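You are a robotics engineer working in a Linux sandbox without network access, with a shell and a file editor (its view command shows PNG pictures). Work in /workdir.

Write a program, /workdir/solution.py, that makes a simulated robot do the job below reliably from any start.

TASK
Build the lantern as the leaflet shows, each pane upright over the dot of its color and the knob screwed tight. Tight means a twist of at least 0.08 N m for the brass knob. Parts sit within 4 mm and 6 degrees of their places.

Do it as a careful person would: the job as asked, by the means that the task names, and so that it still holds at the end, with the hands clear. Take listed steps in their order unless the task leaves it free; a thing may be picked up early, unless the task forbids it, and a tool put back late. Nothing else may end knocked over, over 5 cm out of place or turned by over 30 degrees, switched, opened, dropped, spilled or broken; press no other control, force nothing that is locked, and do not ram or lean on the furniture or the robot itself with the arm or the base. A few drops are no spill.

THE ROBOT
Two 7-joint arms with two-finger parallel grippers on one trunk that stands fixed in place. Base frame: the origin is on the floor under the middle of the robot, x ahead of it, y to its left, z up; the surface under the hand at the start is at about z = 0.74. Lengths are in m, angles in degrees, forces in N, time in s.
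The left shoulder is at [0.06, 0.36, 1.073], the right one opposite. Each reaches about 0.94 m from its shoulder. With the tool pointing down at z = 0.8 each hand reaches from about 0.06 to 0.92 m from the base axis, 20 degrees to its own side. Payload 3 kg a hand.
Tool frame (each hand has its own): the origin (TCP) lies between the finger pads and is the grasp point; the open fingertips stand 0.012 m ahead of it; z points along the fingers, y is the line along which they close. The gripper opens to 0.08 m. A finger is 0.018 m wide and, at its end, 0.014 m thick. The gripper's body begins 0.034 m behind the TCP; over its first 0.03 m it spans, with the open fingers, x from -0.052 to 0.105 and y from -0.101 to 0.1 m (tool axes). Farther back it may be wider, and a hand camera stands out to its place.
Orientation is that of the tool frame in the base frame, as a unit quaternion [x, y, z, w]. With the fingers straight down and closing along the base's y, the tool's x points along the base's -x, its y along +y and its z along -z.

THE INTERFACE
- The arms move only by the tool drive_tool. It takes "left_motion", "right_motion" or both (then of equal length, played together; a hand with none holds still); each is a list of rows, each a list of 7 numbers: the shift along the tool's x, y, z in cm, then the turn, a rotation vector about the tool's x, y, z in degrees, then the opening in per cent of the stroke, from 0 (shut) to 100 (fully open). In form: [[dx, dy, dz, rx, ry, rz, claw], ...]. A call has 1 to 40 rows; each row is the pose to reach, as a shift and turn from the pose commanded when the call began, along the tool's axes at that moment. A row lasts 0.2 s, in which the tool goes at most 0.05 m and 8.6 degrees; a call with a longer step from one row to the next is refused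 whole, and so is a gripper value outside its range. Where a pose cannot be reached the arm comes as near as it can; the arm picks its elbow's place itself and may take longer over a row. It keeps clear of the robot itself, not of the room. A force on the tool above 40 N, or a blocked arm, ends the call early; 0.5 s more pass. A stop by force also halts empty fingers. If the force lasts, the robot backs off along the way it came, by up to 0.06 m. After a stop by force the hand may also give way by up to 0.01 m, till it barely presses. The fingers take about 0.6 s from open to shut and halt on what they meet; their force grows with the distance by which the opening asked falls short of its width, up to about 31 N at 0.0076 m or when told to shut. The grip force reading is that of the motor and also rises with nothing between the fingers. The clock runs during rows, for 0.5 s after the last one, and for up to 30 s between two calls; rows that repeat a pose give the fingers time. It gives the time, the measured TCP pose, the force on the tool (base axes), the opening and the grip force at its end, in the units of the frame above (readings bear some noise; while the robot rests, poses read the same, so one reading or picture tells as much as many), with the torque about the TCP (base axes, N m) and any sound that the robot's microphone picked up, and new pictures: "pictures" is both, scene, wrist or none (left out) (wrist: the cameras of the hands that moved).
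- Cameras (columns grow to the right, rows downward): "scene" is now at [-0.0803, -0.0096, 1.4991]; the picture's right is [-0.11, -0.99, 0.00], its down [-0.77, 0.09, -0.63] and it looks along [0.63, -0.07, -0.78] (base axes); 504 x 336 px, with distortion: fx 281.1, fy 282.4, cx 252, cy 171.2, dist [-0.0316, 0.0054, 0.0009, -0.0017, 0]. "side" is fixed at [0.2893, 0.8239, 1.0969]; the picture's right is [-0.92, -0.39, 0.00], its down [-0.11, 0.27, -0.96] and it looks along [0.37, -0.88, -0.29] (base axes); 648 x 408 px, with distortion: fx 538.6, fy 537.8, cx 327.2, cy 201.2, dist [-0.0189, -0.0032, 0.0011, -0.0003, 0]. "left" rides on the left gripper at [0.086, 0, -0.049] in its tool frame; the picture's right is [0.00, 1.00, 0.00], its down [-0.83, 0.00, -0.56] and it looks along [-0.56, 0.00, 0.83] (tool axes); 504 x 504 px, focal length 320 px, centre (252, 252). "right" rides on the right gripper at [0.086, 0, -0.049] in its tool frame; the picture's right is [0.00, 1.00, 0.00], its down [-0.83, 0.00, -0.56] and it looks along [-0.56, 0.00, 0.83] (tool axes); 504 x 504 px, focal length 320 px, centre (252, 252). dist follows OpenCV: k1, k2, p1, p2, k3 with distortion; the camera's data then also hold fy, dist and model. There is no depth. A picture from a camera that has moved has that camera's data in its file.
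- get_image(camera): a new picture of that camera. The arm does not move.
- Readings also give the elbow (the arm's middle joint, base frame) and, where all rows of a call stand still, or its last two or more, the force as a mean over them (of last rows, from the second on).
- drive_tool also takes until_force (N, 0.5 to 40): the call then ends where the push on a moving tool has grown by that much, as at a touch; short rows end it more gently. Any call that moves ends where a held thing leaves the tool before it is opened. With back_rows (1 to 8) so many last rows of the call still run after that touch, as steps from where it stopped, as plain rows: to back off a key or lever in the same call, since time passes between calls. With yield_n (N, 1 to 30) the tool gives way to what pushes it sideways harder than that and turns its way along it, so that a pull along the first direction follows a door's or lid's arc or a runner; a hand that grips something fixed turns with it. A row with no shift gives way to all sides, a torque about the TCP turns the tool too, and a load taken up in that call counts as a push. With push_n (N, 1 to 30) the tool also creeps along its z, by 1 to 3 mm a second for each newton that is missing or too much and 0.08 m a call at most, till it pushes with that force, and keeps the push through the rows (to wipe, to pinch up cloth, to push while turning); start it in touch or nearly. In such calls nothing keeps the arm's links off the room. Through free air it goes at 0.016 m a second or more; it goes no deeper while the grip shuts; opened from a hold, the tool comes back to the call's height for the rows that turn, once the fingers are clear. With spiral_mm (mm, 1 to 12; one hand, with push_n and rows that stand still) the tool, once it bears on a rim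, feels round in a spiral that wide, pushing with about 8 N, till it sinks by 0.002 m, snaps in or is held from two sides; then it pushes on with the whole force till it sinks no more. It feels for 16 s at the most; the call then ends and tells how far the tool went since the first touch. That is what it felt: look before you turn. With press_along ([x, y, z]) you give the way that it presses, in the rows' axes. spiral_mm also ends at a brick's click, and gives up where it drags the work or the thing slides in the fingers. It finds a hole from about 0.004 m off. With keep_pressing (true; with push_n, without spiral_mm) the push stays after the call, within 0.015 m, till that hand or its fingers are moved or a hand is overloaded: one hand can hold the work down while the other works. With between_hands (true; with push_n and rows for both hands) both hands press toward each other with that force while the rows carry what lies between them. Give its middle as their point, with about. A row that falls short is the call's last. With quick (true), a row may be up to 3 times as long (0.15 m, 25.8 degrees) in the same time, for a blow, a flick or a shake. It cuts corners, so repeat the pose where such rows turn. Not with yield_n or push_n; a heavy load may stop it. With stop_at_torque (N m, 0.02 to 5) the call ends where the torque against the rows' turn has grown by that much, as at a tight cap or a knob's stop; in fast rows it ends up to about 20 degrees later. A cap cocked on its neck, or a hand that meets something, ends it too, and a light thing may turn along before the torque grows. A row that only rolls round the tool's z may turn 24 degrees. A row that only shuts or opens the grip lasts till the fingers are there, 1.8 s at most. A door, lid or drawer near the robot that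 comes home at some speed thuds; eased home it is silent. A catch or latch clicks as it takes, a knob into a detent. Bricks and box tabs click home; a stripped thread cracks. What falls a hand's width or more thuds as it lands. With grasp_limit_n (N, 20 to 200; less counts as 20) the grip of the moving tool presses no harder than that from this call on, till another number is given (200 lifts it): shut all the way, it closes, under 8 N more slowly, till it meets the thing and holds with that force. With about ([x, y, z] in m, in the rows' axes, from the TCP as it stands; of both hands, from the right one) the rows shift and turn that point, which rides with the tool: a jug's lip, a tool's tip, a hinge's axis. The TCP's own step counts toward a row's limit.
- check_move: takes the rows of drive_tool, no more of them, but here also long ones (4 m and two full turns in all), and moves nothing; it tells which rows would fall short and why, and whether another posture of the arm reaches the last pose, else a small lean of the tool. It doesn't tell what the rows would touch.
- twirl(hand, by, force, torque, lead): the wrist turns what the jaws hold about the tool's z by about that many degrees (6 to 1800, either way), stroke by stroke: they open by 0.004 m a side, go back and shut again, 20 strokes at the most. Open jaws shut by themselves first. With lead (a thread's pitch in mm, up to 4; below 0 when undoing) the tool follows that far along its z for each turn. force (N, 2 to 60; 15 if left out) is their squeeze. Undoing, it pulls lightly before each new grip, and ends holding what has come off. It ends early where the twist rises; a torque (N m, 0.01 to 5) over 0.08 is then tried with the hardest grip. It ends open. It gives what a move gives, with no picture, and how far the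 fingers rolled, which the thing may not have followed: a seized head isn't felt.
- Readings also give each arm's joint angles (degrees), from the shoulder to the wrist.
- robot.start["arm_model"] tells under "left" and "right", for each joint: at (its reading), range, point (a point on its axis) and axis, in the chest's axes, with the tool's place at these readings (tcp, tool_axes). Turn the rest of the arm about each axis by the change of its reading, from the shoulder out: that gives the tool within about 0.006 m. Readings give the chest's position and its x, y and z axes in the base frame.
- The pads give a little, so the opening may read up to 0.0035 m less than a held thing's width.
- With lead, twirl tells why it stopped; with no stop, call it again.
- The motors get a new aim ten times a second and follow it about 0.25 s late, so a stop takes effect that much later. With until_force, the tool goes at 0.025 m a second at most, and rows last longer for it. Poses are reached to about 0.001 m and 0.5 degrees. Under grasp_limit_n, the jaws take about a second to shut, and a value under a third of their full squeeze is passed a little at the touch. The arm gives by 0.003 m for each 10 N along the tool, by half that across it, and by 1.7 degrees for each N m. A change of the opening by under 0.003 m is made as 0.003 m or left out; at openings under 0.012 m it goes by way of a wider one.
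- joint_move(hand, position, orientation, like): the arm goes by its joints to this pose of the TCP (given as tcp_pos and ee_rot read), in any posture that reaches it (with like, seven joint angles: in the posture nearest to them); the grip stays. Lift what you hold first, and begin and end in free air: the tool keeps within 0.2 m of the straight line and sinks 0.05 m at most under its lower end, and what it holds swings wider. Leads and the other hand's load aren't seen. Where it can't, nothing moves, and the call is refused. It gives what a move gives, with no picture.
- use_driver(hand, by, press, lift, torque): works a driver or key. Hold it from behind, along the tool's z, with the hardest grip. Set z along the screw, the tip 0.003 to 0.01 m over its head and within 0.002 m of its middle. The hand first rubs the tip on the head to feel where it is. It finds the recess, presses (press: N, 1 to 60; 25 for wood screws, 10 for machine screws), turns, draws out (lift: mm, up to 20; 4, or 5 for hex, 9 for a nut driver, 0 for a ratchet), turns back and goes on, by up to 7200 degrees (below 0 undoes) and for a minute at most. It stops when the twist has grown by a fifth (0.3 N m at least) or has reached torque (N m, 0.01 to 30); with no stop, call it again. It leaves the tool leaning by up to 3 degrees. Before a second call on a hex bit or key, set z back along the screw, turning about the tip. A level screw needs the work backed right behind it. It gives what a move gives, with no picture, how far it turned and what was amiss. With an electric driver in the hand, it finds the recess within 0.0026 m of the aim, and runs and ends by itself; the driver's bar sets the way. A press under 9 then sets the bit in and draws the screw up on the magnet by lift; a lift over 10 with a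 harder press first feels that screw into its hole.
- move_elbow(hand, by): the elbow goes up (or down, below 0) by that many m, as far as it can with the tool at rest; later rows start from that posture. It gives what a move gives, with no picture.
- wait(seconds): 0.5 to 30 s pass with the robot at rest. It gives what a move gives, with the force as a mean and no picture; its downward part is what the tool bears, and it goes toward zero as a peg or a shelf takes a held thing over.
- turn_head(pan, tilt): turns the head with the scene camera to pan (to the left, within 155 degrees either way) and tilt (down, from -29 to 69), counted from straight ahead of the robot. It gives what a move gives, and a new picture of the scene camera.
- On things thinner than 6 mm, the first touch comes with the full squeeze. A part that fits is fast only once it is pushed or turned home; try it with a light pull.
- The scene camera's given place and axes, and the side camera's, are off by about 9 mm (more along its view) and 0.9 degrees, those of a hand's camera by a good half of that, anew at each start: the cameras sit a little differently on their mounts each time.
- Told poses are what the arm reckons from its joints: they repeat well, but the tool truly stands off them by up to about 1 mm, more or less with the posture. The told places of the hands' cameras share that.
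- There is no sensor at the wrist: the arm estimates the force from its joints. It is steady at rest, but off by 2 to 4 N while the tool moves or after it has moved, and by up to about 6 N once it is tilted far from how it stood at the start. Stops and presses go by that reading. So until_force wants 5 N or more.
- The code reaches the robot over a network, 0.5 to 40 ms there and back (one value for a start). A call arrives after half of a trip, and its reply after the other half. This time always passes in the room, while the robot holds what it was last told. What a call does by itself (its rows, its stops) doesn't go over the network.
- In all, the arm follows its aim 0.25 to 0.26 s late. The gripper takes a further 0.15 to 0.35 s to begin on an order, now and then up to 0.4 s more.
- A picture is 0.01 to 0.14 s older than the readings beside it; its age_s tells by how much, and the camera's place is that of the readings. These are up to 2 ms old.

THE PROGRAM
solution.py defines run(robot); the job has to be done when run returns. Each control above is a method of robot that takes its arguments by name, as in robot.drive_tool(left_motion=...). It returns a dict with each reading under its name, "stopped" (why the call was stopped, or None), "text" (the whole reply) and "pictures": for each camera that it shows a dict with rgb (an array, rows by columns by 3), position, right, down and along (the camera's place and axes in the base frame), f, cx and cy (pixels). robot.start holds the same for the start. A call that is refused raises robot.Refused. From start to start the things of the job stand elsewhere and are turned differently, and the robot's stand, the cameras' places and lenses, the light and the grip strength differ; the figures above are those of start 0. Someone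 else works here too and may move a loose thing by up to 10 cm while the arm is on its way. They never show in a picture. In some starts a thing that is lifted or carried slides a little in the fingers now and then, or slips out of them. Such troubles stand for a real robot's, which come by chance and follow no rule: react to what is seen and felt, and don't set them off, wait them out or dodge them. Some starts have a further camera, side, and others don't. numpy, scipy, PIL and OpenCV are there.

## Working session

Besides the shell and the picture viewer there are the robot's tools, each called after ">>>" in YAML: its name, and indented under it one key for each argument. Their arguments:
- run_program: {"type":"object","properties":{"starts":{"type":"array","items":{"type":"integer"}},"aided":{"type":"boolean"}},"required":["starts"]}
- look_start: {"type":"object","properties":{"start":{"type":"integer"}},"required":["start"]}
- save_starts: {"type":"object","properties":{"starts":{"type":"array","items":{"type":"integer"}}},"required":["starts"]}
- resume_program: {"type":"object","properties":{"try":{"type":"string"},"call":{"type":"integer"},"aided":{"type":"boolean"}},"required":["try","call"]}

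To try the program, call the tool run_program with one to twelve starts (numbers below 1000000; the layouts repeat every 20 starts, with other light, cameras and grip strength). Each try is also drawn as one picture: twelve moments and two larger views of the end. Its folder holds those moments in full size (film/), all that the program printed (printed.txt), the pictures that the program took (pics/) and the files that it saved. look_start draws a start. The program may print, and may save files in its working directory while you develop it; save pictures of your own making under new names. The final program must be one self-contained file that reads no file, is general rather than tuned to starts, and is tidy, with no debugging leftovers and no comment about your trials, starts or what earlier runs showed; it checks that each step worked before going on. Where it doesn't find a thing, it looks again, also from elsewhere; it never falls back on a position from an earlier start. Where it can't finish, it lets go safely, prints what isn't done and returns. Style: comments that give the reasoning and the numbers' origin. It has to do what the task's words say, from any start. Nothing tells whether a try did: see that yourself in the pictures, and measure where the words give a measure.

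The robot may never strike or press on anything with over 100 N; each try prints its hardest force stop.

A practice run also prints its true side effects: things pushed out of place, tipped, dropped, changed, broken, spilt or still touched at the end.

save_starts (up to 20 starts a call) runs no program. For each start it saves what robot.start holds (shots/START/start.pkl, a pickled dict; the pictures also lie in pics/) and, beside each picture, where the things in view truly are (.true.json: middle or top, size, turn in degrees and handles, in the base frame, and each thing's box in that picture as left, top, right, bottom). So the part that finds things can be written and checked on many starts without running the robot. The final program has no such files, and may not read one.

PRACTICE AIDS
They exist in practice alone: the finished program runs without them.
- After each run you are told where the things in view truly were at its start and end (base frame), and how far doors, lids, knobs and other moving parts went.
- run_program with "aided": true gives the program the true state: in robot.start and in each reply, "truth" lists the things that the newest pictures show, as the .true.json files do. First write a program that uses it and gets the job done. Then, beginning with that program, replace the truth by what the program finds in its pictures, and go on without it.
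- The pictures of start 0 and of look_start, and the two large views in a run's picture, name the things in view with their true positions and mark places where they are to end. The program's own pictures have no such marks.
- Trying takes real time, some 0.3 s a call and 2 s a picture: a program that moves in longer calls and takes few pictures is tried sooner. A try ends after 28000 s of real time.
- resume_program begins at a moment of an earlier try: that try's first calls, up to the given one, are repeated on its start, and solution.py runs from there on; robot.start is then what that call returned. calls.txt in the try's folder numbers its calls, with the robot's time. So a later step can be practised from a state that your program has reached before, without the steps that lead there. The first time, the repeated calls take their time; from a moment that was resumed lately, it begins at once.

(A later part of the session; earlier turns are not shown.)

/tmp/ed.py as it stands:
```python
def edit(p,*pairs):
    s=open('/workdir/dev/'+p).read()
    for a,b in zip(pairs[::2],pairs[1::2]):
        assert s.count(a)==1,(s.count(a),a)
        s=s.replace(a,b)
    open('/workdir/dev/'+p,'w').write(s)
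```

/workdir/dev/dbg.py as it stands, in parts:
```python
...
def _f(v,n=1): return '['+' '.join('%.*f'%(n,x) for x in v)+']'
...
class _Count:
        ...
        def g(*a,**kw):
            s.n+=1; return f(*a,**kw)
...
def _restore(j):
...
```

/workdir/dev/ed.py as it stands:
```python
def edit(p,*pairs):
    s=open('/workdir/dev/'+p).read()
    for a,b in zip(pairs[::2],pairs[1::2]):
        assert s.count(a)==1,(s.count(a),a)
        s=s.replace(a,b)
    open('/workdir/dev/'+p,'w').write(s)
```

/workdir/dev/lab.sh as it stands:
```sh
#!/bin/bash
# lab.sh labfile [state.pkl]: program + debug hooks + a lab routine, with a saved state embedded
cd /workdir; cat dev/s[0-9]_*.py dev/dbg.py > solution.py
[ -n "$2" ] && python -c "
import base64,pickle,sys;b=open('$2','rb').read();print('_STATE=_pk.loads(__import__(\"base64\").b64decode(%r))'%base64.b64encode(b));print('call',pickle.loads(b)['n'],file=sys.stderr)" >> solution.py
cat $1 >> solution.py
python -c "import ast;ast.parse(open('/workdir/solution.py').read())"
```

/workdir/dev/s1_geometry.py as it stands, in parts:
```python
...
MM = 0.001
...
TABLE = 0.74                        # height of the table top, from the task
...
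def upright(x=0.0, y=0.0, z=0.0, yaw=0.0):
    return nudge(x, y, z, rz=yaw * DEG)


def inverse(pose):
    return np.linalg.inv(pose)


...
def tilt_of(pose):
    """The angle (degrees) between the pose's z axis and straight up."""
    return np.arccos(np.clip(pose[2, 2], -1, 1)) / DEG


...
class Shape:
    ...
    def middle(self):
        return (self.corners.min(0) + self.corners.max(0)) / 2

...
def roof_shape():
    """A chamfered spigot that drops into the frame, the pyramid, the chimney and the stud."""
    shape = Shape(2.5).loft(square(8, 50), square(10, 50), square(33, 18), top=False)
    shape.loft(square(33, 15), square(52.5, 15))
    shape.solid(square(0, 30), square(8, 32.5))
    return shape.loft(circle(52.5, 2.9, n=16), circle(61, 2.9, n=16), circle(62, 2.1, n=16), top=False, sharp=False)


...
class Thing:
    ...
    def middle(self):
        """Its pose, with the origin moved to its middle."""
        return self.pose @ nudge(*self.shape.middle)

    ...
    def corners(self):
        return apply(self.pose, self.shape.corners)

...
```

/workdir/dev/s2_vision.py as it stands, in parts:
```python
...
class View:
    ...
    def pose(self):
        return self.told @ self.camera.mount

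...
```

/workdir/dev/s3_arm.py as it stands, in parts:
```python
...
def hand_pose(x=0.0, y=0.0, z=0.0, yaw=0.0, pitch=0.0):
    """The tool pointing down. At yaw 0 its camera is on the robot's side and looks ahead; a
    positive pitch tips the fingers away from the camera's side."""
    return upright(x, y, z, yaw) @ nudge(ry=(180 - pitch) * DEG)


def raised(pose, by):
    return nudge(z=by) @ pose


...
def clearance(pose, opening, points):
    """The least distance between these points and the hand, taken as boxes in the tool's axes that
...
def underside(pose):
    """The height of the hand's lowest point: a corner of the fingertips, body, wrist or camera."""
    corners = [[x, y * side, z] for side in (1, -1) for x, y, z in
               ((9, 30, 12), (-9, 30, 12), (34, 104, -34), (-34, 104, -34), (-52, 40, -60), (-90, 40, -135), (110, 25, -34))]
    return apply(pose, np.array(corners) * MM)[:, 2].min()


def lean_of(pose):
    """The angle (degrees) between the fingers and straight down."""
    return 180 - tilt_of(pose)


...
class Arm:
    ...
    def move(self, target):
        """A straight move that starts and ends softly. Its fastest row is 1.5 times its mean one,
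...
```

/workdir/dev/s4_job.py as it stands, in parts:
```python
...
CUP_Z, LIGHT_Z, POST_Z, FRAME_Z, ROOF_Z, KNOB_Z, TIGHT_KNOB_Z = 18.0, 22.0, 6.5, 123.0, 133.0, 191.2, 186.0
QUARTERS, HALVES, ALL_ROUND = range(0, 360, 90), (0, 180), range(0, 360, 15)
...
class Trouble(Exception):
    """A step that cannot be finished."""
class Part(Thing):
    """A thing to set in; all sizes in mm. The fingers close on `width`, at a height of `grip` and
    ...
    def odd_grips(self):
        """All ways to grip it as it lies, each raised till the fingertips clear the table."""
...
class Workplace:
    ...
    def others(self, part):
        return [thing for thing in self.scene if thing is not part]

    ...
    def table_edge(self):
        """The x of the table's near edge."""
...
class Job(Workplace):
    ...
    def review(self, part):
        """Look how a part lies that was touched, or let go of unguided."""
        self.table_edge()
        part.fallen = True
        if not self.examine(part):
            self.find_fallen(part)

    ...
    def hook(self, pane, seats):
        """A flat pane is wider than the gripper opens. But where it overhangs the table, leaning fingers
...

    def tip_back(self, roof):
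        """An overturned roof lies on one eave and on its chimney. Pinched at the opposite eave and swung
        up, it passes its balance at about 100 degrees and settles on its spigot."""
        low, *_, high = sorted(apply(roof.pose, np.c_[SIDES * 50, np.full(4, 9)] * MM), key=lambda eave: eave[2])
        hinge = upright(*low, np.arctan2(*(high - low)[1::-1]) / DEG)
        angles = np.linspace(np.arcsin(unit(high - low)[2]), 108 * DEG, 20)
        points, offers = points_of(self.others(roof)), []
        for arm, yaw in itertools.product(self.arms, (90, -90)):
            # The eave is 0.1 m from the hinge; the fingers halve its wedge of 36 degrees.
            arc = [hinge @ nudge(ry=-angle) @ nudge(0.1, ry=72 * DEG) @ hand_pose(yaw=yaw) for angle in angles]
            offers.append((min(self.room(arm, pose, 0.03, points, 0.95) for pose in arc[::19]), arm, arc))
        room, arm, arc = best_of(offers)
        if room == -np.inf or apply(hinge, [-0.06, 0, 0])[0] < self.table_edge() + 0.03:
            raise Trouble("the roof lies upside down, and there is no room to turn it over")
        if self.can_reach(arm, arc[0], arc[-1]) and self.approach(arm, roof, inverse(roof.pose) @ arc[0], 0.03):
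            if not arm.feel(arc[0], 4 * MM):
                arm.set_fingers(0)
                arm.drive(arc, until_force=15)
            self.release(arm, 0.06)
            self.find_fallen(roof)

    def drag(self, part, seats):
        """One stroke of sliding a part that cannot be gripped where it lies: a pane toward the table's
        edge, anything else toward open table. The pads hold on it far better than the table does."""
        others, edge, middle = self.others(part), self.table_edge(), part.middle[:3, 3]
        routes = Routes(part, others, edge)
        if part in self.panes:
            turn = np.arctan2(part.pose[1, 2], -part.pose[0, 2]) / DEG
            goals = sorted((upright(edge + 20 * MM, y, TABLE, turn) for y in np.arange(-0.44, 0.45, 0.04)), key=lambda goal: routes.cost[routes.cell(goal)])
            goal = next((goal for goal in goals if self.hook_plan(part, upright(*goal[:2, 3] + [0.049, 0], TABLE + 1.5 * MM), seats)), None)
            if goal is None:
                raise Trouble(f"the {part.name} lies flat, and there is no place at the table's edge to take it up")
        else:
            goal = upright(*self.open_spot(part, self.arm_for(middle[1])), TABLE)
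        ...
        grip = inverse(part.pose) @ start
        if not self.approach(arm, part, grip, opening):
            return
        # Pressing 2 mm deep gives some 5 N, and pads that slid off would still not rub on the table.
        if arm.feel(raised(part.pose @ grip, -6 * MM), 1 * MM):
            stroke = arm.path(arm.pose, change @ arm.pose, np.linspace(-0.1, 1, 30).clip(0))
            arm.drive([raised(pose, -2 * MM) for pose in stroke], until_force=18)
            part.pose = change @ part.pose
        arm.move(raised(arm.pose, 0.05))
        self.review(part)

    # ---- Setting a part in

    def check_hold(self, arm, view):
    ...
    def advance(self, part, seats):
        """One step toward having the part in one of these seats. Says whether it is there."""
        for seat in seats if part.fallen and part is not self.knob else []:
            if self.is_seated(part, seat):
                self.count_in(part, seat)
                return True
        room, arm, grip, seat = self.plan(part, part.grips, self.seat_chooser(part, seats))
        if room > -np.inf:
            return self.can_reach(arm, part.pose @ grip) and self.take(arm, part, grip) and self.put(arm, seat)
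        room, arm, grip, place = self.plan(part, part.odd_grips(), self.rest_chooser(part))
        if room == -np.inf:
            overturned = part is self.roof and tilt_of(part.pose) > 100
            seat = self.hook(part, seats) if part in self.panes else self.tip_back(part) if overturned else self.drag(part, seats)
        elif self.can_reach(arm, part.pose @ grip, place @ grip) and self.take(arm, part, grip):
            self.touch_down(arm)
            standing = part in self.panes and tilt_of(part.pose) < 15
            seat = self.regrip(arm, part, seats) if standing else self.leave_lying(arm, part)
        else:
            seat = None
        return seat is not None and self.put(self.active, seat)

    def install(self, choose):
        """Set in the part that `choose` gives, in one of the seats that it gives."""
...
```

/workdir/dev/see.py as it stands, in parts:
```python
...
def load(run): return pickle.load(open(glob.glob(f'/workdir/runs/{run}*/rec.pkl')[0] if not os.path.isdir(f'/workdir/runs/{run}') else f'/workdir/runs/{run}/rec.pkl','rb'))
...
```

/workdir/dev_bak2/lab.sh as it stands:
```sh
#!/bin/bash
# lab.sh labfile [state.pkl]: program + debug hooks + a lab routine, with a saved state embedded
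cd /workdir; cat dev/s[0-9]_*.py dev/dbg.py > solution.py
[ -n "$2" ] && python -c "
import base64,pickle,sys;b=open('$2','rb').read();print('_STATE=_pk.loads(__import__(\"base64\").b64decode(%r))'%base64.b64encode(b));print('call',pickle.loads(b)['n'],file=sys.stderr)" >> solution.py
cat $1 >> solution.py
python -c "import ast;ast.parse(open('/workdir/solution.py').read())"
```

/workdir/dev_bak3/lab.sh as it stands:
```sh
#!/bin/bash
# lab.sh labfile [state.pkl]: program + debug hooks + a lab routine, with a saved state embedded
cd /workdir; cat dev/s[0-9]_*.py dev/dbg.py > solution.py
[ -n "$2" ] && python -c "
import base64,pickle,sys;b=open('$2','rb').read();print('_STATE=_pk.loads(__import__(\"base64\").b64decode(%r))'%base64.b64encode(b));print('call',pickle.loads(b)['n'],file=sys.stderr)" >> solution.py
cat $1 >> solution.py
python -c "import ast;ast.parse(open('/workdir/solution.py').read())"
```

```bash
cd /workdir; cat dev/s2_vision.py
```

```text
# ----------------------------------------------------------------------------------------------
# Seeing: a model is laid over a picture and moved till its edges lie on the picture's edges.
# ----------------------------------------------------------------------------------------------

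# Each colour is a line in the plane (log red/green, log green/blue), counted from the table's own
# colour, which cancels the light and the white balance: its two ends and its width, as measured on
# the parts from shade to highlight. A pane's line runs from its pale glass to its printed picture.
COLOURS = {
    "table": (0.0, 0.0, 0.005, 0.01, 0.03),
    "dark wood": (0.24, 0.18, 0.32, 0.31, 0.04), "light wood": (0.20, 0.32, 0.30, 0.48, 0.035),
    "copper": (0.38, 0.33, 0.58, 0.55, 0.05), "brass": (0.19, 0.55, 0.33, 1.30, 0.07),
    "white": (0.045, 0.08, 0.07, 0.125, 0.028), "paper": (0.045, 0.06, 0.06, 0.10, 0.025),
    "red": (0.30, 0.08, 0.95, 0.07, 0.06), "yellow": (0.11, 0.33, 0.21, 1.12, 0.045),
    "green": (-0.08, 0.18, -0.54, 0.51, 0.05), "blue": (-0.03, -0.10, -0.34, -0.48, 0.04)}
PANE_COLOURS = ("red", "yellow", "green", "blue")


def sample(image, uv):
    """The image's values at the pixel places uv (any shape, the last axis column and row)."""
    flat = np.asarray(uv, np.float32).reshape(-1, 2)
    rows = np.pad(flat, ((0, 1024 - len(flat) % 1024), (0, 0))).reshape(-1, 1024, 2)
    values = cv2.remap(image, rows, None, cv2.INTER_LINEAR).reshape(-1, *image.shape[2:])
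    return values[:len(flat)].reshape(*uv.shape[:-1], *image.shape[2:])


class Camera:
    """What is learnt about a hand's camera. All its views share it, so a later calibration also
    improves the pictures taken before it."""

    def __init__(self):
        self.mount = np.eye(4)      # the correction of the told pose
        self.grey = None            # the table's place in the colour plane


class View:
    """A picture of a hand's camera, taken with the tool at `tool` and its fingers `width` apart."""

    def __init__(self, picture, camera, tool, width):
        self.told = np.eye(4)
        axes = np.stack([picture["right"], picture["down"], picture["along"]], 1)
        self.told[:3, :3] = Rotation.from_matrix(axes).as_matrix()
        self.told[:3, 3] = picture["position"]
        self.camera = camera
        self.f, self.centre = picture["f"], np.array([picture["cx"], picture["cy"]]) - 0.5
        self.rgb = np.asarray(picture["rgb"], np.float32)
        self.size = np.array(self.rgb.shape[1::-1])
        self.fingers = Thing("fingers", finger_shape(width), pose=tool)
        self.cache = {}

    @property
    def pose(self):
        return self.told @ self.camera.mount

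    def project(self, points):
        local = (points - self.pose[:3, 3]) @ self.pose[:3, :3]
        return local[..., :2] / np.maximum(local[..., 2:], 1e-3) * self.f + self.centre

    def inside(self, uv, margin=4):
        return ((uv > margin) & (uv < self.size - 1 - margin)).all(-1)

    def sees(self, points, things):
        """Which points lie in the picture with no thing and no finger in front of them."""
        seen = self.inside(self.project(points))
        for thing in [self.fingers, *things]:
            index = np.flatnonzero(seen)
            back = inverse(thing.pose)
            start, eye = apply(back, points[index]), apply(back, self.pose[:3, 3])
            for planes in thing.shape.solids:
                # Clip each line of sight to the solid, shrunk so that it does not hide its own skin.
                near = start @ planes[:, :3].T + planes[:, 3] + 0.15 * MM
                far = eye @ planes[:, :3].T + planes[:, 3] + 0.15 * MM
                cut = near / np.where(near == far, 1e-12, near - far)
                enter = np.where(near > 0, np.where(far > 0, 2.0, cut), 0.0).max(1)
                leave = np.where((near <= 0) & (far > 0), cut, 1.0).min(1)
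                seen[index[enter < leave]] = False
        return seen

    def edges_of(self, things, scene):
        """The points, directions and weights of the things' edges that this camera can see."""
        points, directions, weights = [], [], []
        for thing in things:
            edges = thing.shape.edges
            sight = unit(apply(inverse(thing.pose), self.pose[:3, 3]) - edges[:, :3])
            first, second = (sight * edges[:, 6:9]).sum(1) > 0.03, (sight * edges[:, 9:12]).sum(1) > 0.03
            edges = edges[np.where(edges[:, 12] > 0, first | second, first != second)]
            points.append(apply(thing.pose, edges[:, :3]))
            directions.append(edges[:, 3:6] @ thing.pose[:3, :3].T)
            weights.append(edges[:, 13])
        points, directions, weights = np.vstack(points), np.vstack(directions), np.concatenate(weights)
        seen = self.sees(points, {*things, *scene})
        return points[seen], directions[seen], weights[seen]

    def skin_of(self, thing, scene):
        """The pixels of the thing's skin that this camera can see."""
        skin = thing.shape.skin
        sight = unit(apply(inverse(thing.pose), self.pose[:3, 3]) - skin[:, :3])
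        points = apply(thing.pose, skin[(sight * skin[:, 3:]).sum(1) > 0.15, :3])
        return self.project(points[self.sees(points, {thing, *scene})])

    def across(self, points, directions):
        """The edge points' pixels, and the unit vectors across the edges there."""
        uv = self.project(points)
        along = unit(self.project(points + directions * MM) - uv)
        return uv, np.stack([-along[..., 1], along[..., 0]], -1)

    def slopes(self):
        """The colour gradients in units of this picture's own grain. The square root evens out
        the contrast between dark and bright parts."""
        if "slopes" not in self.cache:
            image = cv2.GaussianBlur(np.sqrt(self.rgb + 10), (0, 0), 0.5)
            gx, gy = cv2.Scharr(image, -1, 1, 0), cv2.Scharr(image, -1, 0, 1)
            grain = max(np.median(np.linalg.norm(gx, axis=2)), 1.5)
            self.cache["slopes"] = gx / grain, gy / grain
        return self.cache["slopes"]

    def nearest_edges(self, uv, normals, reach):
        """For each point, how far across (pixels) the best edge within reach lies, and its strength
        between 0 and 1."""
        steps = np.arange(-reach - 1, reach + 1.01, 0.5)
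        line = uv[:, None] + steps[:, None] * normals[:, None]
        along = np.stack([normals[:, 1], -normals[:, 0]], 1)[:, None]
        gx, gy = (sum(sample(g, line + k * along) for k in (-1, 0, 1)) / 3 for g in self.slopes())
        slope = np.linalg.norm(gx * normals[:, None, :1] + gy * normals[:, None, 1:], axis=2)
        before, here, after = slope[:, :-4], slope[:, 2:-2], slope[:, 4:]
        peak = (here >= slope[:, 1:-3]) & (here > slope[:, 3:-1])
        strength = peak * here ** 2 / (here ** 2 + 4.0 ** 2)
        best = np.argmax(strength * here ** 0.25 * np.exp(-0.5 * (steps[2:-2] / reach) ** 2), 1)
        before, here, after, strength = (a[np.arange(len(uv)), best] for a in (before, here, after, strength))
        shift = 0.5 * (before - after) / np.minimum(before - 2 * here + after, -1e-6)
        return steps[2:-2][best] + np.clip(shift, -0.6, 0.6), strength

    def edge_field(self, blur):
        """Per pixel, the edge direction as a double-angle vector whose length saturates at 1."""
        if blur not in self.cache:
            gx, gy = self.slopes()
            xx, yy, xy = (gx * gx).sum(2), (gy * gy).sum(2), (gx * gy).sum(2)
            field = np.dstack([xx - yy, 2 * xy]) / (xx + yy + 5.0 ** 2)[..., None]
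            self.cache[blur] = cv2.GaussianBlur(field, (0, 0), blur)
        return self.cache[blur]

    def tints(self):
        """Each pixel's place in the colour plane."""
        if "tints" not in self.cache:
            self.cache["tints"] = -np.diff(np.log(cv2.GaussianBlur(self.rgb, (0, 0), 0.8) + 8), axis=2)
        return self.cache["tints"]

    def learn_grey(self):
        """In a wide view, the table is the coolest large surface."""
        uv = self.project(np.mgrid[0.25:0.8:0.008, -0.6:0.6:0.008, TABLE:TABLE:1j].reshape(3, -1).T)
        below = sample(cv2.GaussianBlur(self.tints(), (0, 0), 2), uv[self.inside(uv)])
        warmth = below.sum(1)
        self.camera.grey = np.median(below[warmth < np.percentile(warmth, 25) + 0.03], 0)

    def likeness(self, colours, uv):
        """How well the pixels uv match the best of these colours, from 0 to 1."""
        tints, best = sample(self.tints(), uv) - self.camera.grey, 0.0
        for colour in colours:
            *ends, width = COLOURS[colour]
            offset, span = tints - ends[:2], np.subtract(ends[2:], ends[:2])
            offset = offset - np.clip(offset @ span / (span @ span), 0, 1)[..., None] * span
            best = np.maximum(best, np.exp(-0.5 * (offset ** 2).sum(-1) / width ** 2))
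        return best

    def evidence(self, colours, scene, table):
        """For each pixel, the depth of the known thing that it should show, and how far it speaks
        for (0.7) or against (-0.9) a stray thing of these colours in front of that."""
        uv, eye = np.indices(self.size, float).T, self.pose[:3, 3]
        rays = np.dstack([(uv - self.centre) / self.f, np.ones(uv.shape[:2])]) @ self.pose[:3, :3].T
        depth = (TABLE - eye[2]) / np.minimum(rays[..., 2], -0.05)
        on_table = apply(inverse(table.pose), eye + rays * depth[..., None])[..., 0] > 0
        usual = np.where(on_table, self.likeness(["table"], uv), self.likeness(["light wood", "dark wood"], uv))
        for thing in [self.fingers, *scene]:
            outline = self.project(thing.corners)
            box = ((uv >= outline.min(0)) & (uv <= outline.max(0))).all(-1)
            first = depth[box]
            for planes in thing.shape.solids:
                rate = rays[box] @ (thing.pose[:3, :3] @ planes[:, :3].T)
                cut = -(planes[:, :3] @ apply(inverse(thing.pose), eye) + planes[:, 3]) / np.where(rate == 0, 1e-12, rate)
                enter, leave = np.where(rate < 0, cut, 0).max(1), np.where(rate < 0, np.inf, cut).min(1)
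                first = np.where(enter < leave, np.minimum(first, enter), first)
            # The leaflet has pictures of all parts, so any colour is usual there.
            hit = self.likeness(thing.colours, uv[box]) if thing.name != "leaflet" else 1.0
            usual[box], depth[box] = np.where(first < depth[box], hit, usual[box]), first
        return np.dstack([depth, self.likeness(colours, uv) - 0.6 * usual - 0.3]).astype(np.float32)


def move_together(things, change):
    for thing in things:
        thing.pose = change @ thing.pose


def fit(things, views, scene, spread, reaches=(3, 2, 1.5), about=None):
    """Move the things as one body till their edges lie on those in the views (Gauss-Newton with
    robust weights). spread is how far each of the six freedoms of the pose `about` (else the first
    thing's) may be off; 0 holds it. Gives the share of the visible edges found within a pixel."""
    body = origin = things[0].pose if about is None else about
    spread = np.asarray(spread, float)
    found = 0.0
    for reach in reaches:
        matches = []
        for view in views:
            points, directions, weights = view.edges_of(things, scene)
            if len(points) >= 5:
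                uv, normals = view.across(points, directions)
                offset, strength = view.nearest_edges(uv, normals, reach)
                matches.append((view, apply(inverse(body), points), normals, uv + offset[:, None] * normals, strength, weights))
        if not matches:
            return 0.0
        strength, weights = (np.concatenate([match[k] for match in matches]) for k in (4, 5))
        for _ in range(4):
            rows, misses = [], []
            for view, local, normals, target, _, _ in matches:
                to_camera = inverse(view.pose) @ body
                seen = apply(to_camera, local)
                misses.append(((target - view.project(apply(body, local))) * normals).sum(1))
                slope = np.c_[normals, -(normals * seen[:, :2]).sum(1) / seen[:, 2]] * view.f / seen[:, 2:]
                slope = slope @ to_camera[:3, :3]
                rows.append(np.hstack([slope, np.cross(local, slope)]))
            rows, miss = np.vstack(rows) * spread, np.concatenate(misses)
            weight = weights * strength / (1 + (miss / (0.3 * reach)) ** 2) ** 2
            gone = between(origin, body) / np.where(spread > 0, spread, np.inf)
            step = np.linalg.solve(rows.T * weight @ rows + np.eye(6), rows.T @ (weight * miss) - gone)
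            moved = body @ nudge(*step * spread)
            move_together(things, moved @ inverse(body))
            body = moved
        found = float(np.average((np.abs(miss) < 1.0) & (strength > 0.3), weights=weights))
    return found


def search(things, views, scene, changes, blur, about=None, caution=0.0):
    """Try all these changes (rows of six, in the axes of `about`) and keep the one under which the
    things' edges meet the most edges in the views. A change to the end of a range loses the share
    `caution` of its score."""
    origin = things[0].pose if about is None else about
    changes = np.asarray(changes, float)
    turns = origin[:3, :3] @ Rotation.from_rotvec(changes[:, 3:]).as_matrix()
    places = apply(origin, changes[:, :3])
    total = np.zeros(len(changes))
    for view in views:
        points, directions, weights = view.edges_of(things, scene)
        if len(points) < 10:
            continue
        keep = np.searchsorted(np.cumsum(weights), (np.arange(160) + 0.5) / 160 * weights.sum())
        local, heading = apply(inverse(origin), points[keep]), directions[keep] @ origin[:3, :3]
        uv, normals = view.across(local @ turns.transpose(0, 2, 1) + places[:, None], heading @ turns.transpose(0, 2, 1))
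        field = sample(view.edge_field(blur), uv)
        nx, ny = normals[..., 0], normals[..., 1]
        total += (field[..., 0] * (nx * nx - ny * ny) + field[..., 1] * 2 * nx * ny).mean(1) * weights.sum()
    if total.max() > 0:
        total *= 1 - caution * np.linalg.norm(changes / (np.abs(changes).max(0) + 1e-9), axis=1)
        move_together(things, origin @ nudge(*changes[np.argmax(total)]) @ inverse(origin))


def agreement(thing, views, scene):
    """How much of the thing's edges the views show, less how much they fail to. Unlike a share, this
    favours the pose that explains the most."""
    total = 0.0
    for view in views:
        points, directions, weights = view.edges_of([thing], scene)
        offset, strength = view.nearest_edges(*view.across(points, directions), 1.5)
        total += weights @ (strength * (np.abs(offset) < 1.2) - 0.4)
    return total


def grid(**ranges):
    """All changes with each named freedom (x, y, z, rx, ry, rz) within (half range, step)."""
    axes = [np.arange(-round(ranges[k][0] / ranges[k][1]), round(ranges[k][0] / ranges[k][1]) + 1) * ranges[k][1]
            if k in ranges else [0.0] for k in ("x", "y", "z", "rx", "ry", "rz")]
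    return np.array(list(itertools.product(*axes)))


def colour_share(things, views, scene, colours=None):
    """The share of the things' visible skin that has their colour (or these colours)."""
    matches = [view.likeness(colours or thing.colours, view.skin_of(thing, scene)) > 0.25
               for view in views for thing in things]
    matches = np.concatenate(matches)
    return float(matches.mean()) if len(matches) >= 3 else 0.0


ON_TABLE = np.array([5 * MM, 5 * MM, 0, 0, 0, 5 * DEG])

# A plan of all the table that the arms reach, and a good way beyond.
CELL = 4 * MM
PLAN = np.moveaxis(np.indices((240, 400)), 0, -1) * CELL + [0.10, -0.80]


def colour_plan(views, colours, height):
    """How well each cell of the plan, taken at this height over the table, shows these colours."""
    size = PLAN.shape[:2]
    points = np.dstack([PLAN, np.full(size, TABLE + height)])
    total, views_here = np.zeros(size), np.full(size, 0.3)
    for view in views:
        seen = view.sees(points.reshape(-1, 3), []).reshape(size)
        total[seen] += view.likeness(colours, view.project(points[seen]))
        views_here += seen
    return (total / views_here).astype(np.float32)


def footprints(things):
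    """The plan with 1 wherever one of these things stands."""
    plan = np.zeros(PLAN.shape[:2], np.float32)
    for thing in things:
        outline = np.round((thing.corners[:, :2] - PLAN[0, 0]) / CELL).astype(np.int32)
        cv2.fillConvexPoly(plan, cv2.convexHull(outline[:, ::-1].copy()), 1)
    return plan


def mean_under(plan, points, yaw):
    """For each cell, the plan's mean under these points, set down there and turned by yaw."""
    index = np.round(apply(upright(yaw=yaw), points)[:, :2] / CELL).astype(int)
    half = np.abs(index).max()
    kernel = np.zeros((2 * half + 1,) * 2, np.float32)
    np.add.at(kernel, tuple((index + half).T), 1 / len(points))
    return cv2.filter2D(plan, -1, kernel, borderType=cv2.BORDER_CONSTANT)


def likely_places(things, views, scene, yaws, count=6):
    """Poses for things[0].level at which the things' bodies fill up with their colours, and the
    table round them does not. Each layer of 20 mm is looked up at its own height."""
    skin = apply(inverse(things[0].level), np.vstack([apply(t.pose, t.shape.skin[:, :3]) for t in things]))
    layers = (skin[:, 2] // 0.02).clip(0)
    colours = {colour for thing in things for colour in thing.colours}
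    plans = {layer: colour_plan(views, colours, skin[layers == layer, 2].mean()) for layer in np.unique(layers)}
    around = np.mgrid[-0.2:0.2:CELL, -0.2:0.2:CELL, 0:1].reshape(3, -1).T
    walls = ConvexHull(skin[:, :2]).equations
    ring = around[np.abs((around[:, :2] @ walls[:, :2].T + walls[:, 2]).max(1) - 15 * MM) < 6 * MM]
    scores = np.array([sum(mean_under(plan, skin[layers == layer], yaw) * np.mean(layers == layer) for layer, plan in plans.items())
                       - mean_under(plans[min(plans)], ring, yaw) for yaw in yaws])
    scores *= 1 - footprints(scene)     # no two things stand in the same spot
    best = scores.max()
    for _ in range(count):
        k, i, j = np.unravel_index(np.argmax(scores), scores.shape)
        if scores[k, i, j] < max(0.1, 0.4 * best):
            return
        yield upright(*PLAN[i, j], TABLE, yaws[k])
        scores[max(0, k - 1):k + 2, max(0, i - 4):i + 5, max(0, j - 4):j + 5] = 0


def locate(things, views, scene, yaws, height=0.0):
    """Look for the things, as one body, anywhere on the table and turned by any of these yaws, and
    leave them at the best place. height is how far the cameras may be off along their view. Gives
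    the quality: the share of edges found times the share of skin of the right colour."""
    others = [thing for thing in scene if thing not in things]
    origin, start = things[0].level, [thing.pose for thing in things]
    turn = (10 * DEG, 2.5 * DEG) if len(yaws) > 1 else (0, 1)
    best, best_poses = 0.0, start
    for place in list(likely_places(things, views, others, yaws)):
        for thing, pose in zip(things, start):
            thing.pose = place @ inverse(origin) @ pose
        search(things, views, others, grid(x=(15 * MM, 3 * MM), y=(15 * MM, 3 * MM), rz=turn), 1.8, things[0].level)
        spread = ON_TABLE * [1, 1, 0, 0, 0, len(yaws) > 1] + [0, 0, height, 0, 0, 0]
        quality = fit(things, views, others, spread, (4, 3, 2, 1.5), things[0].level)
        quality *= colour_share(things, views, [*others, *things])
        if quality > best:
            best, best_poses = quality, [thing.pose for thing in things]
    for thing, pose in zip(things, best_poses):
        thing.pose = pose
    return best


def locate_leaflet(leaflet, views, scene, behind):
    """The wall may have the paper's colour too, so look for the board's foot, at an x over `behind`:
    a strip of paper 420 mm long, with bare table before it and beyond both its ends."""
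    paper, yaws = colour_plan(views, leaflet.colours, 5 * MM), range(-30, 31, 3)
    strip = np.mgrid[0.004:0.03:CELL, -0.208:0.209:CELL, 0:1].reshape(3, -1).T
    end = strip[np.abs(strip[:, 1]) < 15 * MM]
    ends = np.vstack([end + [0, 0.235, 0], end - [0, 0.235, 0]])
    scores = np.array([mean_under(paper, strip, yaw) - mean_under(paper, strip * [-1, 1, 1], yaw)
                       - mean_under(paper, ends, yaw) for yaw in yaws])
    k, i, j = np.unravel_index(np.argmax(scores * (PLAN[..., 0] > behind)), scores.shape)
    leaflet.pose = upright(*PLAN[i, j], TABLE, yaws[k])
    search([leaflet], views, scene, grid(x=(6 * MM, 3 * MM), y=(36 * MM, 3 * MM), rz=(3 * DEG, 1 * DEG)), 1.8)
    return fit([leaflet], views, scene, ON_TABLE, (4, 3, 2))


def locate_table(table, views, before):
    """The table's near edge, at an x under `before`: its colour lies beyond that line, not short of it."""
    top, yaws = colour_plan(views, ["table"], 0), range(-12, 13, 2)
    strip = np.mgrid[0.004:0.04:CELL, -0.4:0.4:CELL, 0:1].reshape(3, -1).T
    middle = PLAN.shape[1] // 2
    scores = np.array([(mean_under(top, strip, yaw) - mean_under(top, strip * [-1, 1, 1], yaw))[:, middle] for yaw in yaws])
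    k, i = np.unravel_index(np.argmax(scores * (PLAN[:, middle, 0] < before)), scores.shape)
    table.pose = upright(*PLAN[i, middle], TABLE, yaws[k])
    return fit([table], views, [], [3 * MM, 0, 0, 0, 0, DEG], (4, 2))


ASKEW = np.repeat([3 * MM, 4 * DEG], 3)
CUBE = Rotation.create_group("O")


def locate_fallen(part, views, scene, table, around, radius, guesses=()):
    """Look for a part that may lie in any attitude, within `radius` of a point, and leave it at
    the best pose. Thousands of poses climb at random toward where the pictures show stray pixels
    of its colour; the best of them, and the guesses, are then fitted to the edges. Gives the quality."""
    random = np.random.default_rng(0)
    others = [thing for thing in scene if thing is not part]
    maps = [view.evidence(part.colours, others, table) for view in views]
    corners = part.shape.corners - part.shape.middle
    shifts = grid(**dict.fromkeys("xyz", (4.5 * MM, 1.5 * MM)))
    body = random.permutation(np.vstack([part.shape.skin[:, :3], part.shape.edges[::8, :3]]))[:80] - part.shape.middle

    def support(points):
        total = -1.0 * (points[..., 2] < TABLE - 2 * MM)
        for view, known in zip(views, maps):
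            depth, speaks = np.moveaxis(sample(known, view.project(points)), -1, 0)
            total += speaks * (apply(inverse(view.pose), points)[..., 2] < depth + 3 * MM) / len(views)
        return total

    def score(turns, places):
        return support(0.94 * body @ turns.as_matrix().transpose(0, 2, 1) + places[:, None]).mean(1)

    def climb(turns, places, strides, turning, share):
        """Each round keeps the better steps and this share of the poses. Gives the best pose first."""
        best, size = score(turns, places), np.linalg.norm(corners, axis=1).max()
        for stride in strides:
            steps = random.normal(size=(len(best), 6)) * stride * random.integers(2, size=(len(best), 6))
            new_turns, new_places = Rotation.from_rotvec(steps[:, 3:] * turning) * turns, places + steps[:, :3] * size
            tried = score(new_turns, new_places)
            better = (tried > best)[:, None]
            best = np.maximum(best, tried)
            keep = np.argsort(-best)[:round(share * len(best))]
            turns = Rotation.from_quat(np.where(better, new_turns.as_quat(), turns.as_quat())[keep])
            places, best = np.where(better, new_places, places)[keep], best[keep]
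        return [nudge(*place, *turn) @ nudge(*-part.shape.middle) for place, turn in zip(places, turns.as_rotvec())]

    def rate(pose):
        part.pose = pose
        fit([part], views, others, ASKEW, (4, 3), part.middle)
        search([part], views, others, shifts, 0.8, part.middle, caution=0.05)      # it may have caught a parallel edge
        edges = fit([part], views, others, ASKEW, (2, 1.5), part.middle)
        trust = np.clip(0.6 + support(apply(part.middle, 0.94 * body)).mean(), 0, 1)
        trust *= part.corners[:, 2].min() > TABLE - 8 * MM and not any(other.contains(part.middle[:3, 3]) for other in others)
        return trust * (edges + max(0.0, agreement(part, views, others))), trust * edges, part.pose

    # Start with some point of the body on a promising spot; half of the poses lie flat on the table.
    count = 3000
    spots = around + random.uniform(-radius, radius, (200000, 3))
    spots[:, 2] = TABLE + np.abs(spots[:, 2] - TABLE) * random.uniform(0, 1, len(spots)) ** (radius > 0.1)
    spots = spots[np.argsort(-support(spots) + random.uniform(0, 0.2, len(spots)))[:count]]
    flat = Rotation.from_rotvec(random.uniform(0, 2 * np.pi, (count // 2, 1)) * UP) * CUBE[random.integers(24, size=count // 2)]
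    turns = Rotation.concatenate([flat, Rotation.from_quat(random.normal(size=(count // 2, 4)))])
    places = spots - turns.apply(random.choice(body, count))
    places[:count // 2, 2] = TABLE - (corners @ flat.as_matrix()[:, 2].T).min(0)
    best = best_of(map(rate, [*guesses, *climb(turns, places, np.geomspace(0.3, 0.02, 70), True, 0.965)[:60:5]]))

    # An outline is much the same end for end, so try the winner turned over in all ways too, and
    # also with its most upright axis made plumb, since most things come to rest on a face.
    turn, places = best[2][:3, :3], np.tile(apply(best[2], part.shape.middle), (48, 1))
    axis = max([*turn.T, *-turn.T], key=lambda axis: axis[2])
    turns = Rotation.from_matrix(turn) * CUBE
    turns = Rotation.concatenate([turns, Rotation.align_vectors([UP], [axis])[0] * turns])
    poses = climb(turns, places, np.geomspace(0.2, 0.02, 40), False, 1.0)
    _, quality, part.pose = best_of([best, *map(rate, poses if part.is_round else poses[:16])])
    return quality


def calibrate(base, views, scene):
    """Find how this hand's camera truly sits, from views of the base: only the right mount makes
    the base stand level on the table, at one and the same place, in all of them. Gives the
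    largest disagreement that is left (m)."""
    top, sightings = nudge(z=BASE_TOP * MM), []
    for view in views:
        copy = Thing(base.name, base.shape, base.colours, base.pose)
        search([copy], [view], scene, grid(x=(0.024, 0.003), y=(0.024, 0.003), z=(0.018, 0.006)), 2.5)
        if fit([copy], [view], scene, np.repeat([0.01, 1.5 * DEG], 3), (5, 3, 2, 1.5), copy.pose @ top) < 0.6:
            return np.inf
        sightings.append(inverse(view.pose) @ copy.pose @ top)

    def misfit(x):
        stands = upright(x[0], x[1], TABLE, x[2]) @ top
        # The arm is off by about 0.7 mm; a picture tells a tilt to 0.35 and a turn to 0.12 degrees.
        rows = [between(stands, view.told @ nudge(*x[3:]) @ seen) / np.r_[[0.7 * MM] * 3, np.array([0.35, 0.35, 0.12]) * DEG]
                for view, seen in zip(views, sightings)]
        return np.concatenate(rows + [x[3:] / np.repeat([8 * MM, 0.6 * DEG], 3)])

    x = least_squares(misfit, [*base.at[:2], yaw_of(base.pose), 0, 0, 0, 0, 0, 0], x_scale="jac").x
    left = np.abs(misfit(x)[:-6].reshape(-1, 6)[:, :3]).max() * 0.7 * MM
    views[0].camera.mount, base.pose = nudge(*x[3:]), upright(x[0], x[1], TABLE, x[2])
    return left
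```

```bash
cd /workdir/dev; python - <<'E'
from ed import edit
s=open('s4_job.py').read()
a=s.index('    def tip_back'); b=s.index('    def drag(')
s=s[:a]+s[b:]
open('s4_job.py','w').write(s)
edit('s4_job.py','''            overturned = part is self.roof and tilt_of(part.pose) > 100
            seat = self.hook(part, seats) if part in self.panes else self.tip_back(part) if overturned else self.drag(part, seats)
''','''            if part is self.roof and tilt_of(part.pose) > 100:
                raise Trouble("the roof lies upside down, and no hand can get at its chimney")
            seat = self.hook(part, seats) if part in self.panes else self.drag(part, seats)
''','''        arm.move(raised(arm.pose, 0.05))
        self.review(part)
''','''        arm.move(raised(arm.pose, 0.05))
        self.review(part)
        if np.abs(part.corners - corners).max() < 3 * MM:
            self.setbacks += [(arm, start)] * 3
''','''        others, edge, middle = self.others(part), self.table_edge(), part.middle[:3, 3]
''','''        others, edge, middle, corners = self.others(part), self.table_edge(), part.middle[:3, 3], part.corners
''')
E
cat > l3.py <<'E'
def _LAB(robot):
    j=Job(robot); _restore(j); j.roof.cores=Job(robot).roof.cores; _JOB[0]=j
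    cen=lambda z,t:[upright(z=z*MM,yaw=y) for y in t]
    j.review(j.roof)
    print([('%.0f'%lean_of(j.roof.pose@g),_f(g[:3,3]*1000)) for g in j.roof.odd_grips()])
    j.install(lambda:(j.roof,cen(ROOF_Z,QUARTERS)))
E
./lab.sh l3.py 2>&1 | head -1; cd /workdir; dev/lab.sh dev/l3.py runs/047_start18/state_f156.pkl
```

```text
cat: l3.py: No such file or directorycall 872
```

>>> resume_program:
  try: "047_start18"
  call: 872

```text
start 18: the program ran to its end; ended at 1374 s after 16 calls; force stops 0; side effects: none; picture: runs/050_start18/film.png
truly, at the start (base frame, m): lantern base middle [0.702, -0.013, 0.752], turned 86.0 degrees; brass cup middle [0.464, 0.009, 0.75], turned -117.0 degrees; battery tea light middle [0.637, -0.407, 0.763], turned -90.0 degrees; grooved post middle [0.742, 0.256, 0.807], turned -105.0 degrees; grooved post middle [0.729, 0.208, 0.807], turned 165.0 degrees; grooved post middle [0.716, 0.159, 0.807], turned -105.0 degrees; grooved post middle [0.703, 0.111, 0.807], turned 165.0 degrees; red heart pane middle [0.684, -0.19, 0.794], turned -95.0 degrees; yellow star pane middle [0.604, -0.183, 0.794], turned -95.0 degrees; green fir pane middle [0.723, -0.193, 0.794], turned -95.0 degrees; blue flower pane middle [0.644, -0.186, 0.794], turned -95.0 degrees; top frame middle [0.553, 0.228, 0.749], turned 25.0 degrees; copper roof middle [0.57, -0.515, 0.771], turned 20.0 degrees; brass knob middle [0.534, -0.357, 0.755], turned -121.0 degrees; pane block middle [0.664, -0.188, 0.749], turned -95.0 degrees; post block middle [0.723, 0.184, 0.75], turned -105.0 degrees
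truly, at the end (base frame, m): lantern base middle [0.702, -0.013, 0.752], turned 86.0 degrees; grooved post middle [0.66, 0.036, 0.809], turned -94.0 degrees; grooved post middle [0.751, 0.029, 0.809], turned 176.0 degrees; grooved post middle [0.653, -0.056, 0.809], turned -4.0 degrees; red heart pane middle [0.748, -0.016, 0.813], turned -94.0 degrees; yellow star pane middle [0.706, 0.033, 0.813], turned 176.0 degrees; green fir pane middle [0.657, -0.009, 0.813], turned -94.0 degrees; blue flower pane middle [0.699, -0.059, 0.813], turned 176.0 degrees; top frame middle [0.702, -0.013, 0.872], turned -4.0 degrees; copper roof middle [0.612, -0.502, 0.765], turned -63.0 degrees; brass knob middle [0.534, -0.357, 0.755], turned -121.0 degrees; pane block middle [0.664, -0.188, 0.749], turned -95.0 degrees
[]
Traceback (most recent call last):
  File "solution.py", line 1967, in run
    try: (_LAB or _run)(robot)
         ~~~~~~~~~~~~~~^^^^^^^
  File "solution.py", line 1977, in _LAB
    j.install(lambda:(j.roof,cen(ROOF_Z,QUARTERS)))
    ~~~~~~~~~^^^^^^^^^^^^^^^^^^^^^^^^^^^^^^^^^^^^^^
  File "solution.py", line 1767, in install
    if self.advance(part, seats):
       ~~~~~~~~~~~~^^^^^^^^^^^^^
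  File "solution.py", line 1750, in advance
    raise Trouble("the roof lies upside down, and no hand can get at its chimney")
<run_path>.Trouble: the roof lies upside down, and no hand can get at its chimney
```

```bash
cd /workdir; cat > /tmp/t.py <<'E'
import pickle,glob
src=''.join(open(f).read() for f in sorted(glob.glob('/workdir/dev/s[0-9]_*.py'))); exec(src)
d=pickle.load(open('/workdir/runs/047_start18/state_f156.pkl','rb'))
roof=Part("roof", roof_shape(), ["copper"], 30, 51, QUARTERS, 8, [(0, 51), (12, 47)])
roof.pose=d['things'][5]['pose']; print(tilt_of(roof.pose), roof.corners[:,2].min())
P=roof.shape.points
for core in [(12,47),(14,49),(16,50),(18,50),(12,50)]:
  for yaw in QUARTERS:
    for pitch in range(-180,180,5):
        pose=roof.pose@upright(yaw=yaw)@hand_pose(core[0]*MM,0,core[1]*MM,pitch=pitch)
        if lean_of(pose)<60 and abs(pose[2,1])<.2:
            lift=max(0,TABLE+1.5*MM-underside(pose)); grip=inverse(roof.pose)@raised(pose,lift)
            c=clearance(grip,roof.opening,P)
            if c>-3*MM and lift<.01: print(core,yaw,pitch,'lean %.0f lift %.1f clear %.1f z %.1f'%(lean_of(pose),lift*1e3,c*1e3,(pose[2,3]-TABLE)*1e3))
E
python /tmp/t.py
```

```text
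125.54588897711831 0.7386262434452494
(12, 47) 0 -95 lean 31 lift 0.2 clear -2.7 z 28.3
(12, 47) 0 -90 lean 36 lift 9.9 clear 2.5 z 28.3
(14, 49) 0 -95 lean 31 lift 0.0 clear -0.8 z 28.8
(14, 49) 0 -90 lean 36 lift 9.4 clear 4.1 z 28.8
(16, 50) 0 -100 lean 26 lift 0.0 clear -2.0 z 29.8
(16, 50) 0 -95 lean 31 lift 0.0 clear 1.0 z 29.8
(16, 50) 0 -90 lean 36 lift 8.4 clear 5.5 z 29.8
(18, 50) 0 -100 lean 26 lift 0.0 clear -1.5 z 31.4
(18, 50) 0 -95 lean 31 lift 0.0 clear 2.0 z 31.4
(18, 50) 0 -90 lean 36 lift 6.7 clear 6.3 z 31.4
(12, 50) 0 -95 lean 31 lift 2.0 clear -1.0 z 26.5
```

```bash
cd /workdir; sed -i 's/for core in \[.*\]:/for core in [(-12,47),(-10,47),(-14,49),(-16,50),(-12,50)]:/' /tmp/t.py; python /tmp/t.py; sed -i 's/^P=roof/roof.pose=roof.pose@nudge(z=.04)@nudge(*[0,0,0],*(inverse(roof.pose)[:3,:3]@unit(np.cross(UP,roof.pose[:3,2]))*4*DEG))@nudge(z=-.04); roof.pose=raised(roof.pose,TABLE-roof.corners[:,2].min()); print(tilt_of(roof.pose)); P=roof/' /tmp/t.py; python /tmp/t.py
```

```text
125.54588897711831 0.7386262434452494
(-12, 47) 180 70 lean 56 lift 0.0 clear 4.1 z 28.3
(-12, 47) 180 75 lean 51 lift 0.0 clear 4.8 z 28.3
(-12, 47) 180 80 lean 46 lift 0.0 clear 3.0 z 28.3
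(-12, 47) 180 85 lean 41 lift 0.0 clear -0.6 z 28.3
(-10, 47) 180 70 lean 56 lift 0.0 clear 4.3 z 26.7
(-10, 47) 180 75 lean 51 lift 0.0 clear 4.8 z 26.7
(-10, 47) 180 80 lean 46 lift 0.0 clear 1.0 z 26.7
(-10, 47) 180 85 lean 41 lift 0.0 clear -2.6 z 26.7
(-14, 49) 180 70 lean 56 lift 0.0 clear 5.9 z 28.8
(-14, 49) 180 75 lean 51 lift 0.0 clear 6.6 z 28.8
(-14, 49) 180 80 lean 46 lift 0.0 clear 5.3 z 28.8
(-14, 49) 180 85 lean 41 lift 0.0 clear 1.5 z 28.8
(-14, 49) 180 90 lean 36 lift 0.0 clear -2.0 z 28.8
(-16, 50) 180 70 lean 56 lift 0.0 clear 6.8 z 29.8
(-16, 50) 180 75 lean 51 lift 0.0 clear 7.2 z 29.8
(-16, 50) 180 80 lean 46 lift 0.0 clear 7.5 z 29.8
(-16, 50) 180 85 lean 41 lift 0.0 clear 3.6 z 29.8
(-16, 50) 180 90 lean 36 lift 0.0 clear -0.0 z 29.8
(-12, 50) 180 70 lean 56 lift 0.0 clear 6.7 z 26.5
(-12, 50) 180 75 lean 51 lift 0.0 clear 7.3 z 26.5
(-12, 50) 180 80 lean 46 lift 0.0 clear 3.5 z 26.5
(-12, 50) 180 85 lean 41 lift 0.0 clear -0.4 z 26.5
125.54588897711831 0.7386262434452494
129.54588897711338
(-12, 47) 180 70 lean 60 lift 0.0 clear 4.1 z 24.9
(-12, 47) 180 75 lean 55 lift 0.0 clear 4.8 z 24.9
(-12, 47) 180 80 lean 50 lift 0.0 clear 3.0 z 24.9
(-12, 47) 180 85 lean 45 lift 0.0 clear -0.6 z 24.9
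(-10, 47) 180 70 lean 60 lift 0.0 clear 4.3 z 23.4
(-10, 47) 180 75 lean 55 lift 0.0 clear 4.8 z 23.4
(-10, 47) 180 80 lean 50 lift 0.0 clear 1.0 z 23.4
(-10, 47) 180 85 lean 45 lift 0.0 clear -2.6 z 23.4
(-14, 49) 180 70 lean 60 lift 0.0 clear 5.9 z 25.2
(-14, 49) 180 75 lean 55 lift 0.0 clear 6.6 z 25.2
(-14, 49) 180 80 lean 50 lift 0.0 clear 5.3 z 25.2
(-14, 49) 180 85 lean 45 lift 0.0 clear 1.5 z 25.2
(-14, 49) 180 90 lean 40 lift 0.0 clear -2.0 z 25.2
(-16, 50) 180 70 lean 60 lift 0.0 clear 6.8 z 26.1
(-16, 50) 180 75 lean 55 lift 0.0 clear 7.2 z 26.1
(-16, 50) 180 80 lean 50 lift 0.0 clear 7.5 z 26.1
(-16, 50) 180 85 lean 45 lift 0.0 clear 3.6 z 26.1
(-16, 50) 180 90 lean 40 lift 0.0 clear -0.0 z 26.1
(-12, 50) 180 70 lean 60 lift 0.0 clear 6.7 z 23.0
(-12, 50) 180 75 lean 55 lift 0.0 clear 7.3 z 23.0
(-12, 50) 180 80 lean 50 lift 0.0 clear 3.5 z 23.0
(-12, 50) 180 85 lean 45 lift 0.0 clear -0.4 z 23.0
```

```bash
cd /workdir; sed -i 's/\[(0, 51), (12, 47)\]/[(0, 51), (-13, 49)]/' dev/s4_job.py; dev/lab.sh dev/l3.py runs/047_start18/state_f156.pkl
```

```text
call 872
```

>>> resume_program:
  try: "047_start18"
  call: 872

```text
start 18: the program ran to its end; ended at 1374 s after 16 calls; force stops 0; side effects: none; picture: runs/051_start18/film.png
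truly, at the start (base frame, m): lantern base middle [0.702, -0.013, 0.752], turned 86.0 degrees; brass cup middle [0.464, 0.009, 0.75], turned -117.0 degrees; battery tea light middle [0.637, -0.407, 0.763], turned -90.0 degrees; grooved post middle [0.742, 0.256, 0.807], turned -105.0 degrees; grooved post middle [0.729, 0.208, 0.807], turned 165.0 degrees; grooved post middle [0.716, 0.159, 0.807], turned -105.0 degrees; grooved post middle [0.703, 0.111, 0.807], turned 165.0 degrees; red heart pane middle [0.684, -0.19, 0.794], turned -95.0 degrees; yellow star pane middle [0.604, -0.183, 0.794], turned -95.0 degrees; green fir pane middle [0.723, -0.193, 0.794], turned -95.0 degrees; blue flower pane middle [0.644, -0.186, 0.794], turned -95.0 degrees; top frame middle [0.553, 0.228, 0.749], turned 25.0 degrees; copper roof middle [0.57, -0.515, 0.771], turned 20.0 degrees; brass knob middle [0.534, -0.357, 0.755], turned -121.0 degrees; pane block middle [0.664, -0.188, 0.749], turned -95.0 degrees; post block middle [0.723, 0.184, 0.75], turned -105.0 degrees
truly, at the end (base frame, m): lantern base middle [0.702, -0.013, 0.752], turned 86.0 degrees; grooved post middle [0.66, 0.036, 0.809], turned -94.0 degrees; grooved post middle [0.751, 0.029, 0.809], turned 176.0 degrees; grooved post middle [0.653, -0.056, 0.809], turned -4.0 degrees; red heart pane middle [0.748, -0.016, 0.813], turned -94.0 degrees; yellow star pane middle [0.706, 0.033, 0.813], turned 176.0 degrees; green fir pane middle [0.657, -0.009, 0.813], turned -94.0 degrees; blue flower pane middle [0.699, -0.059, 0.813], turned 176.0 degrees; top frame middle [0.702, -0.013, 0.872], turned -4.0 degrees; copper roof middle [0.612, -0.502, 0.765], turned -63.0 degrees; brass knob middle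 [0.534, -0.357, 0.755], turned -121.0 degrees; pane block middle [0.664, -0.188, 0.749], turned -95.0 degrees
[('55', '[0.0 13.0 49.0]')]
Traceback (most recent call last):
  File "solution.py", line 1967, in run
    try: (_LAB or _run)(robot)
         ~~~~~~~~~~~~~~^^^^^^^
  File "solution.py", line 1977, in _LAB
    j.install(lambda:(j.roof,cen(ROOF_Z,QUARTERS)))
    ~~~~~~~~~^^^^^^^^^^^^^^^^^^^^^^^^^^^^^^^^^^^^^^
  File "solution.py", line 1767, in install
    if self.advance(part, seats):
       ~~~~~~~~~~~~^^^^^^^^^^^^^
  File "solution.py", line 1750, in advance
    raise Trouble("the roof lies upside down, and no hand can get at its chimney")
<run_path>.Trouble: the roof lies upside down, and no hand can get at its chimney
```

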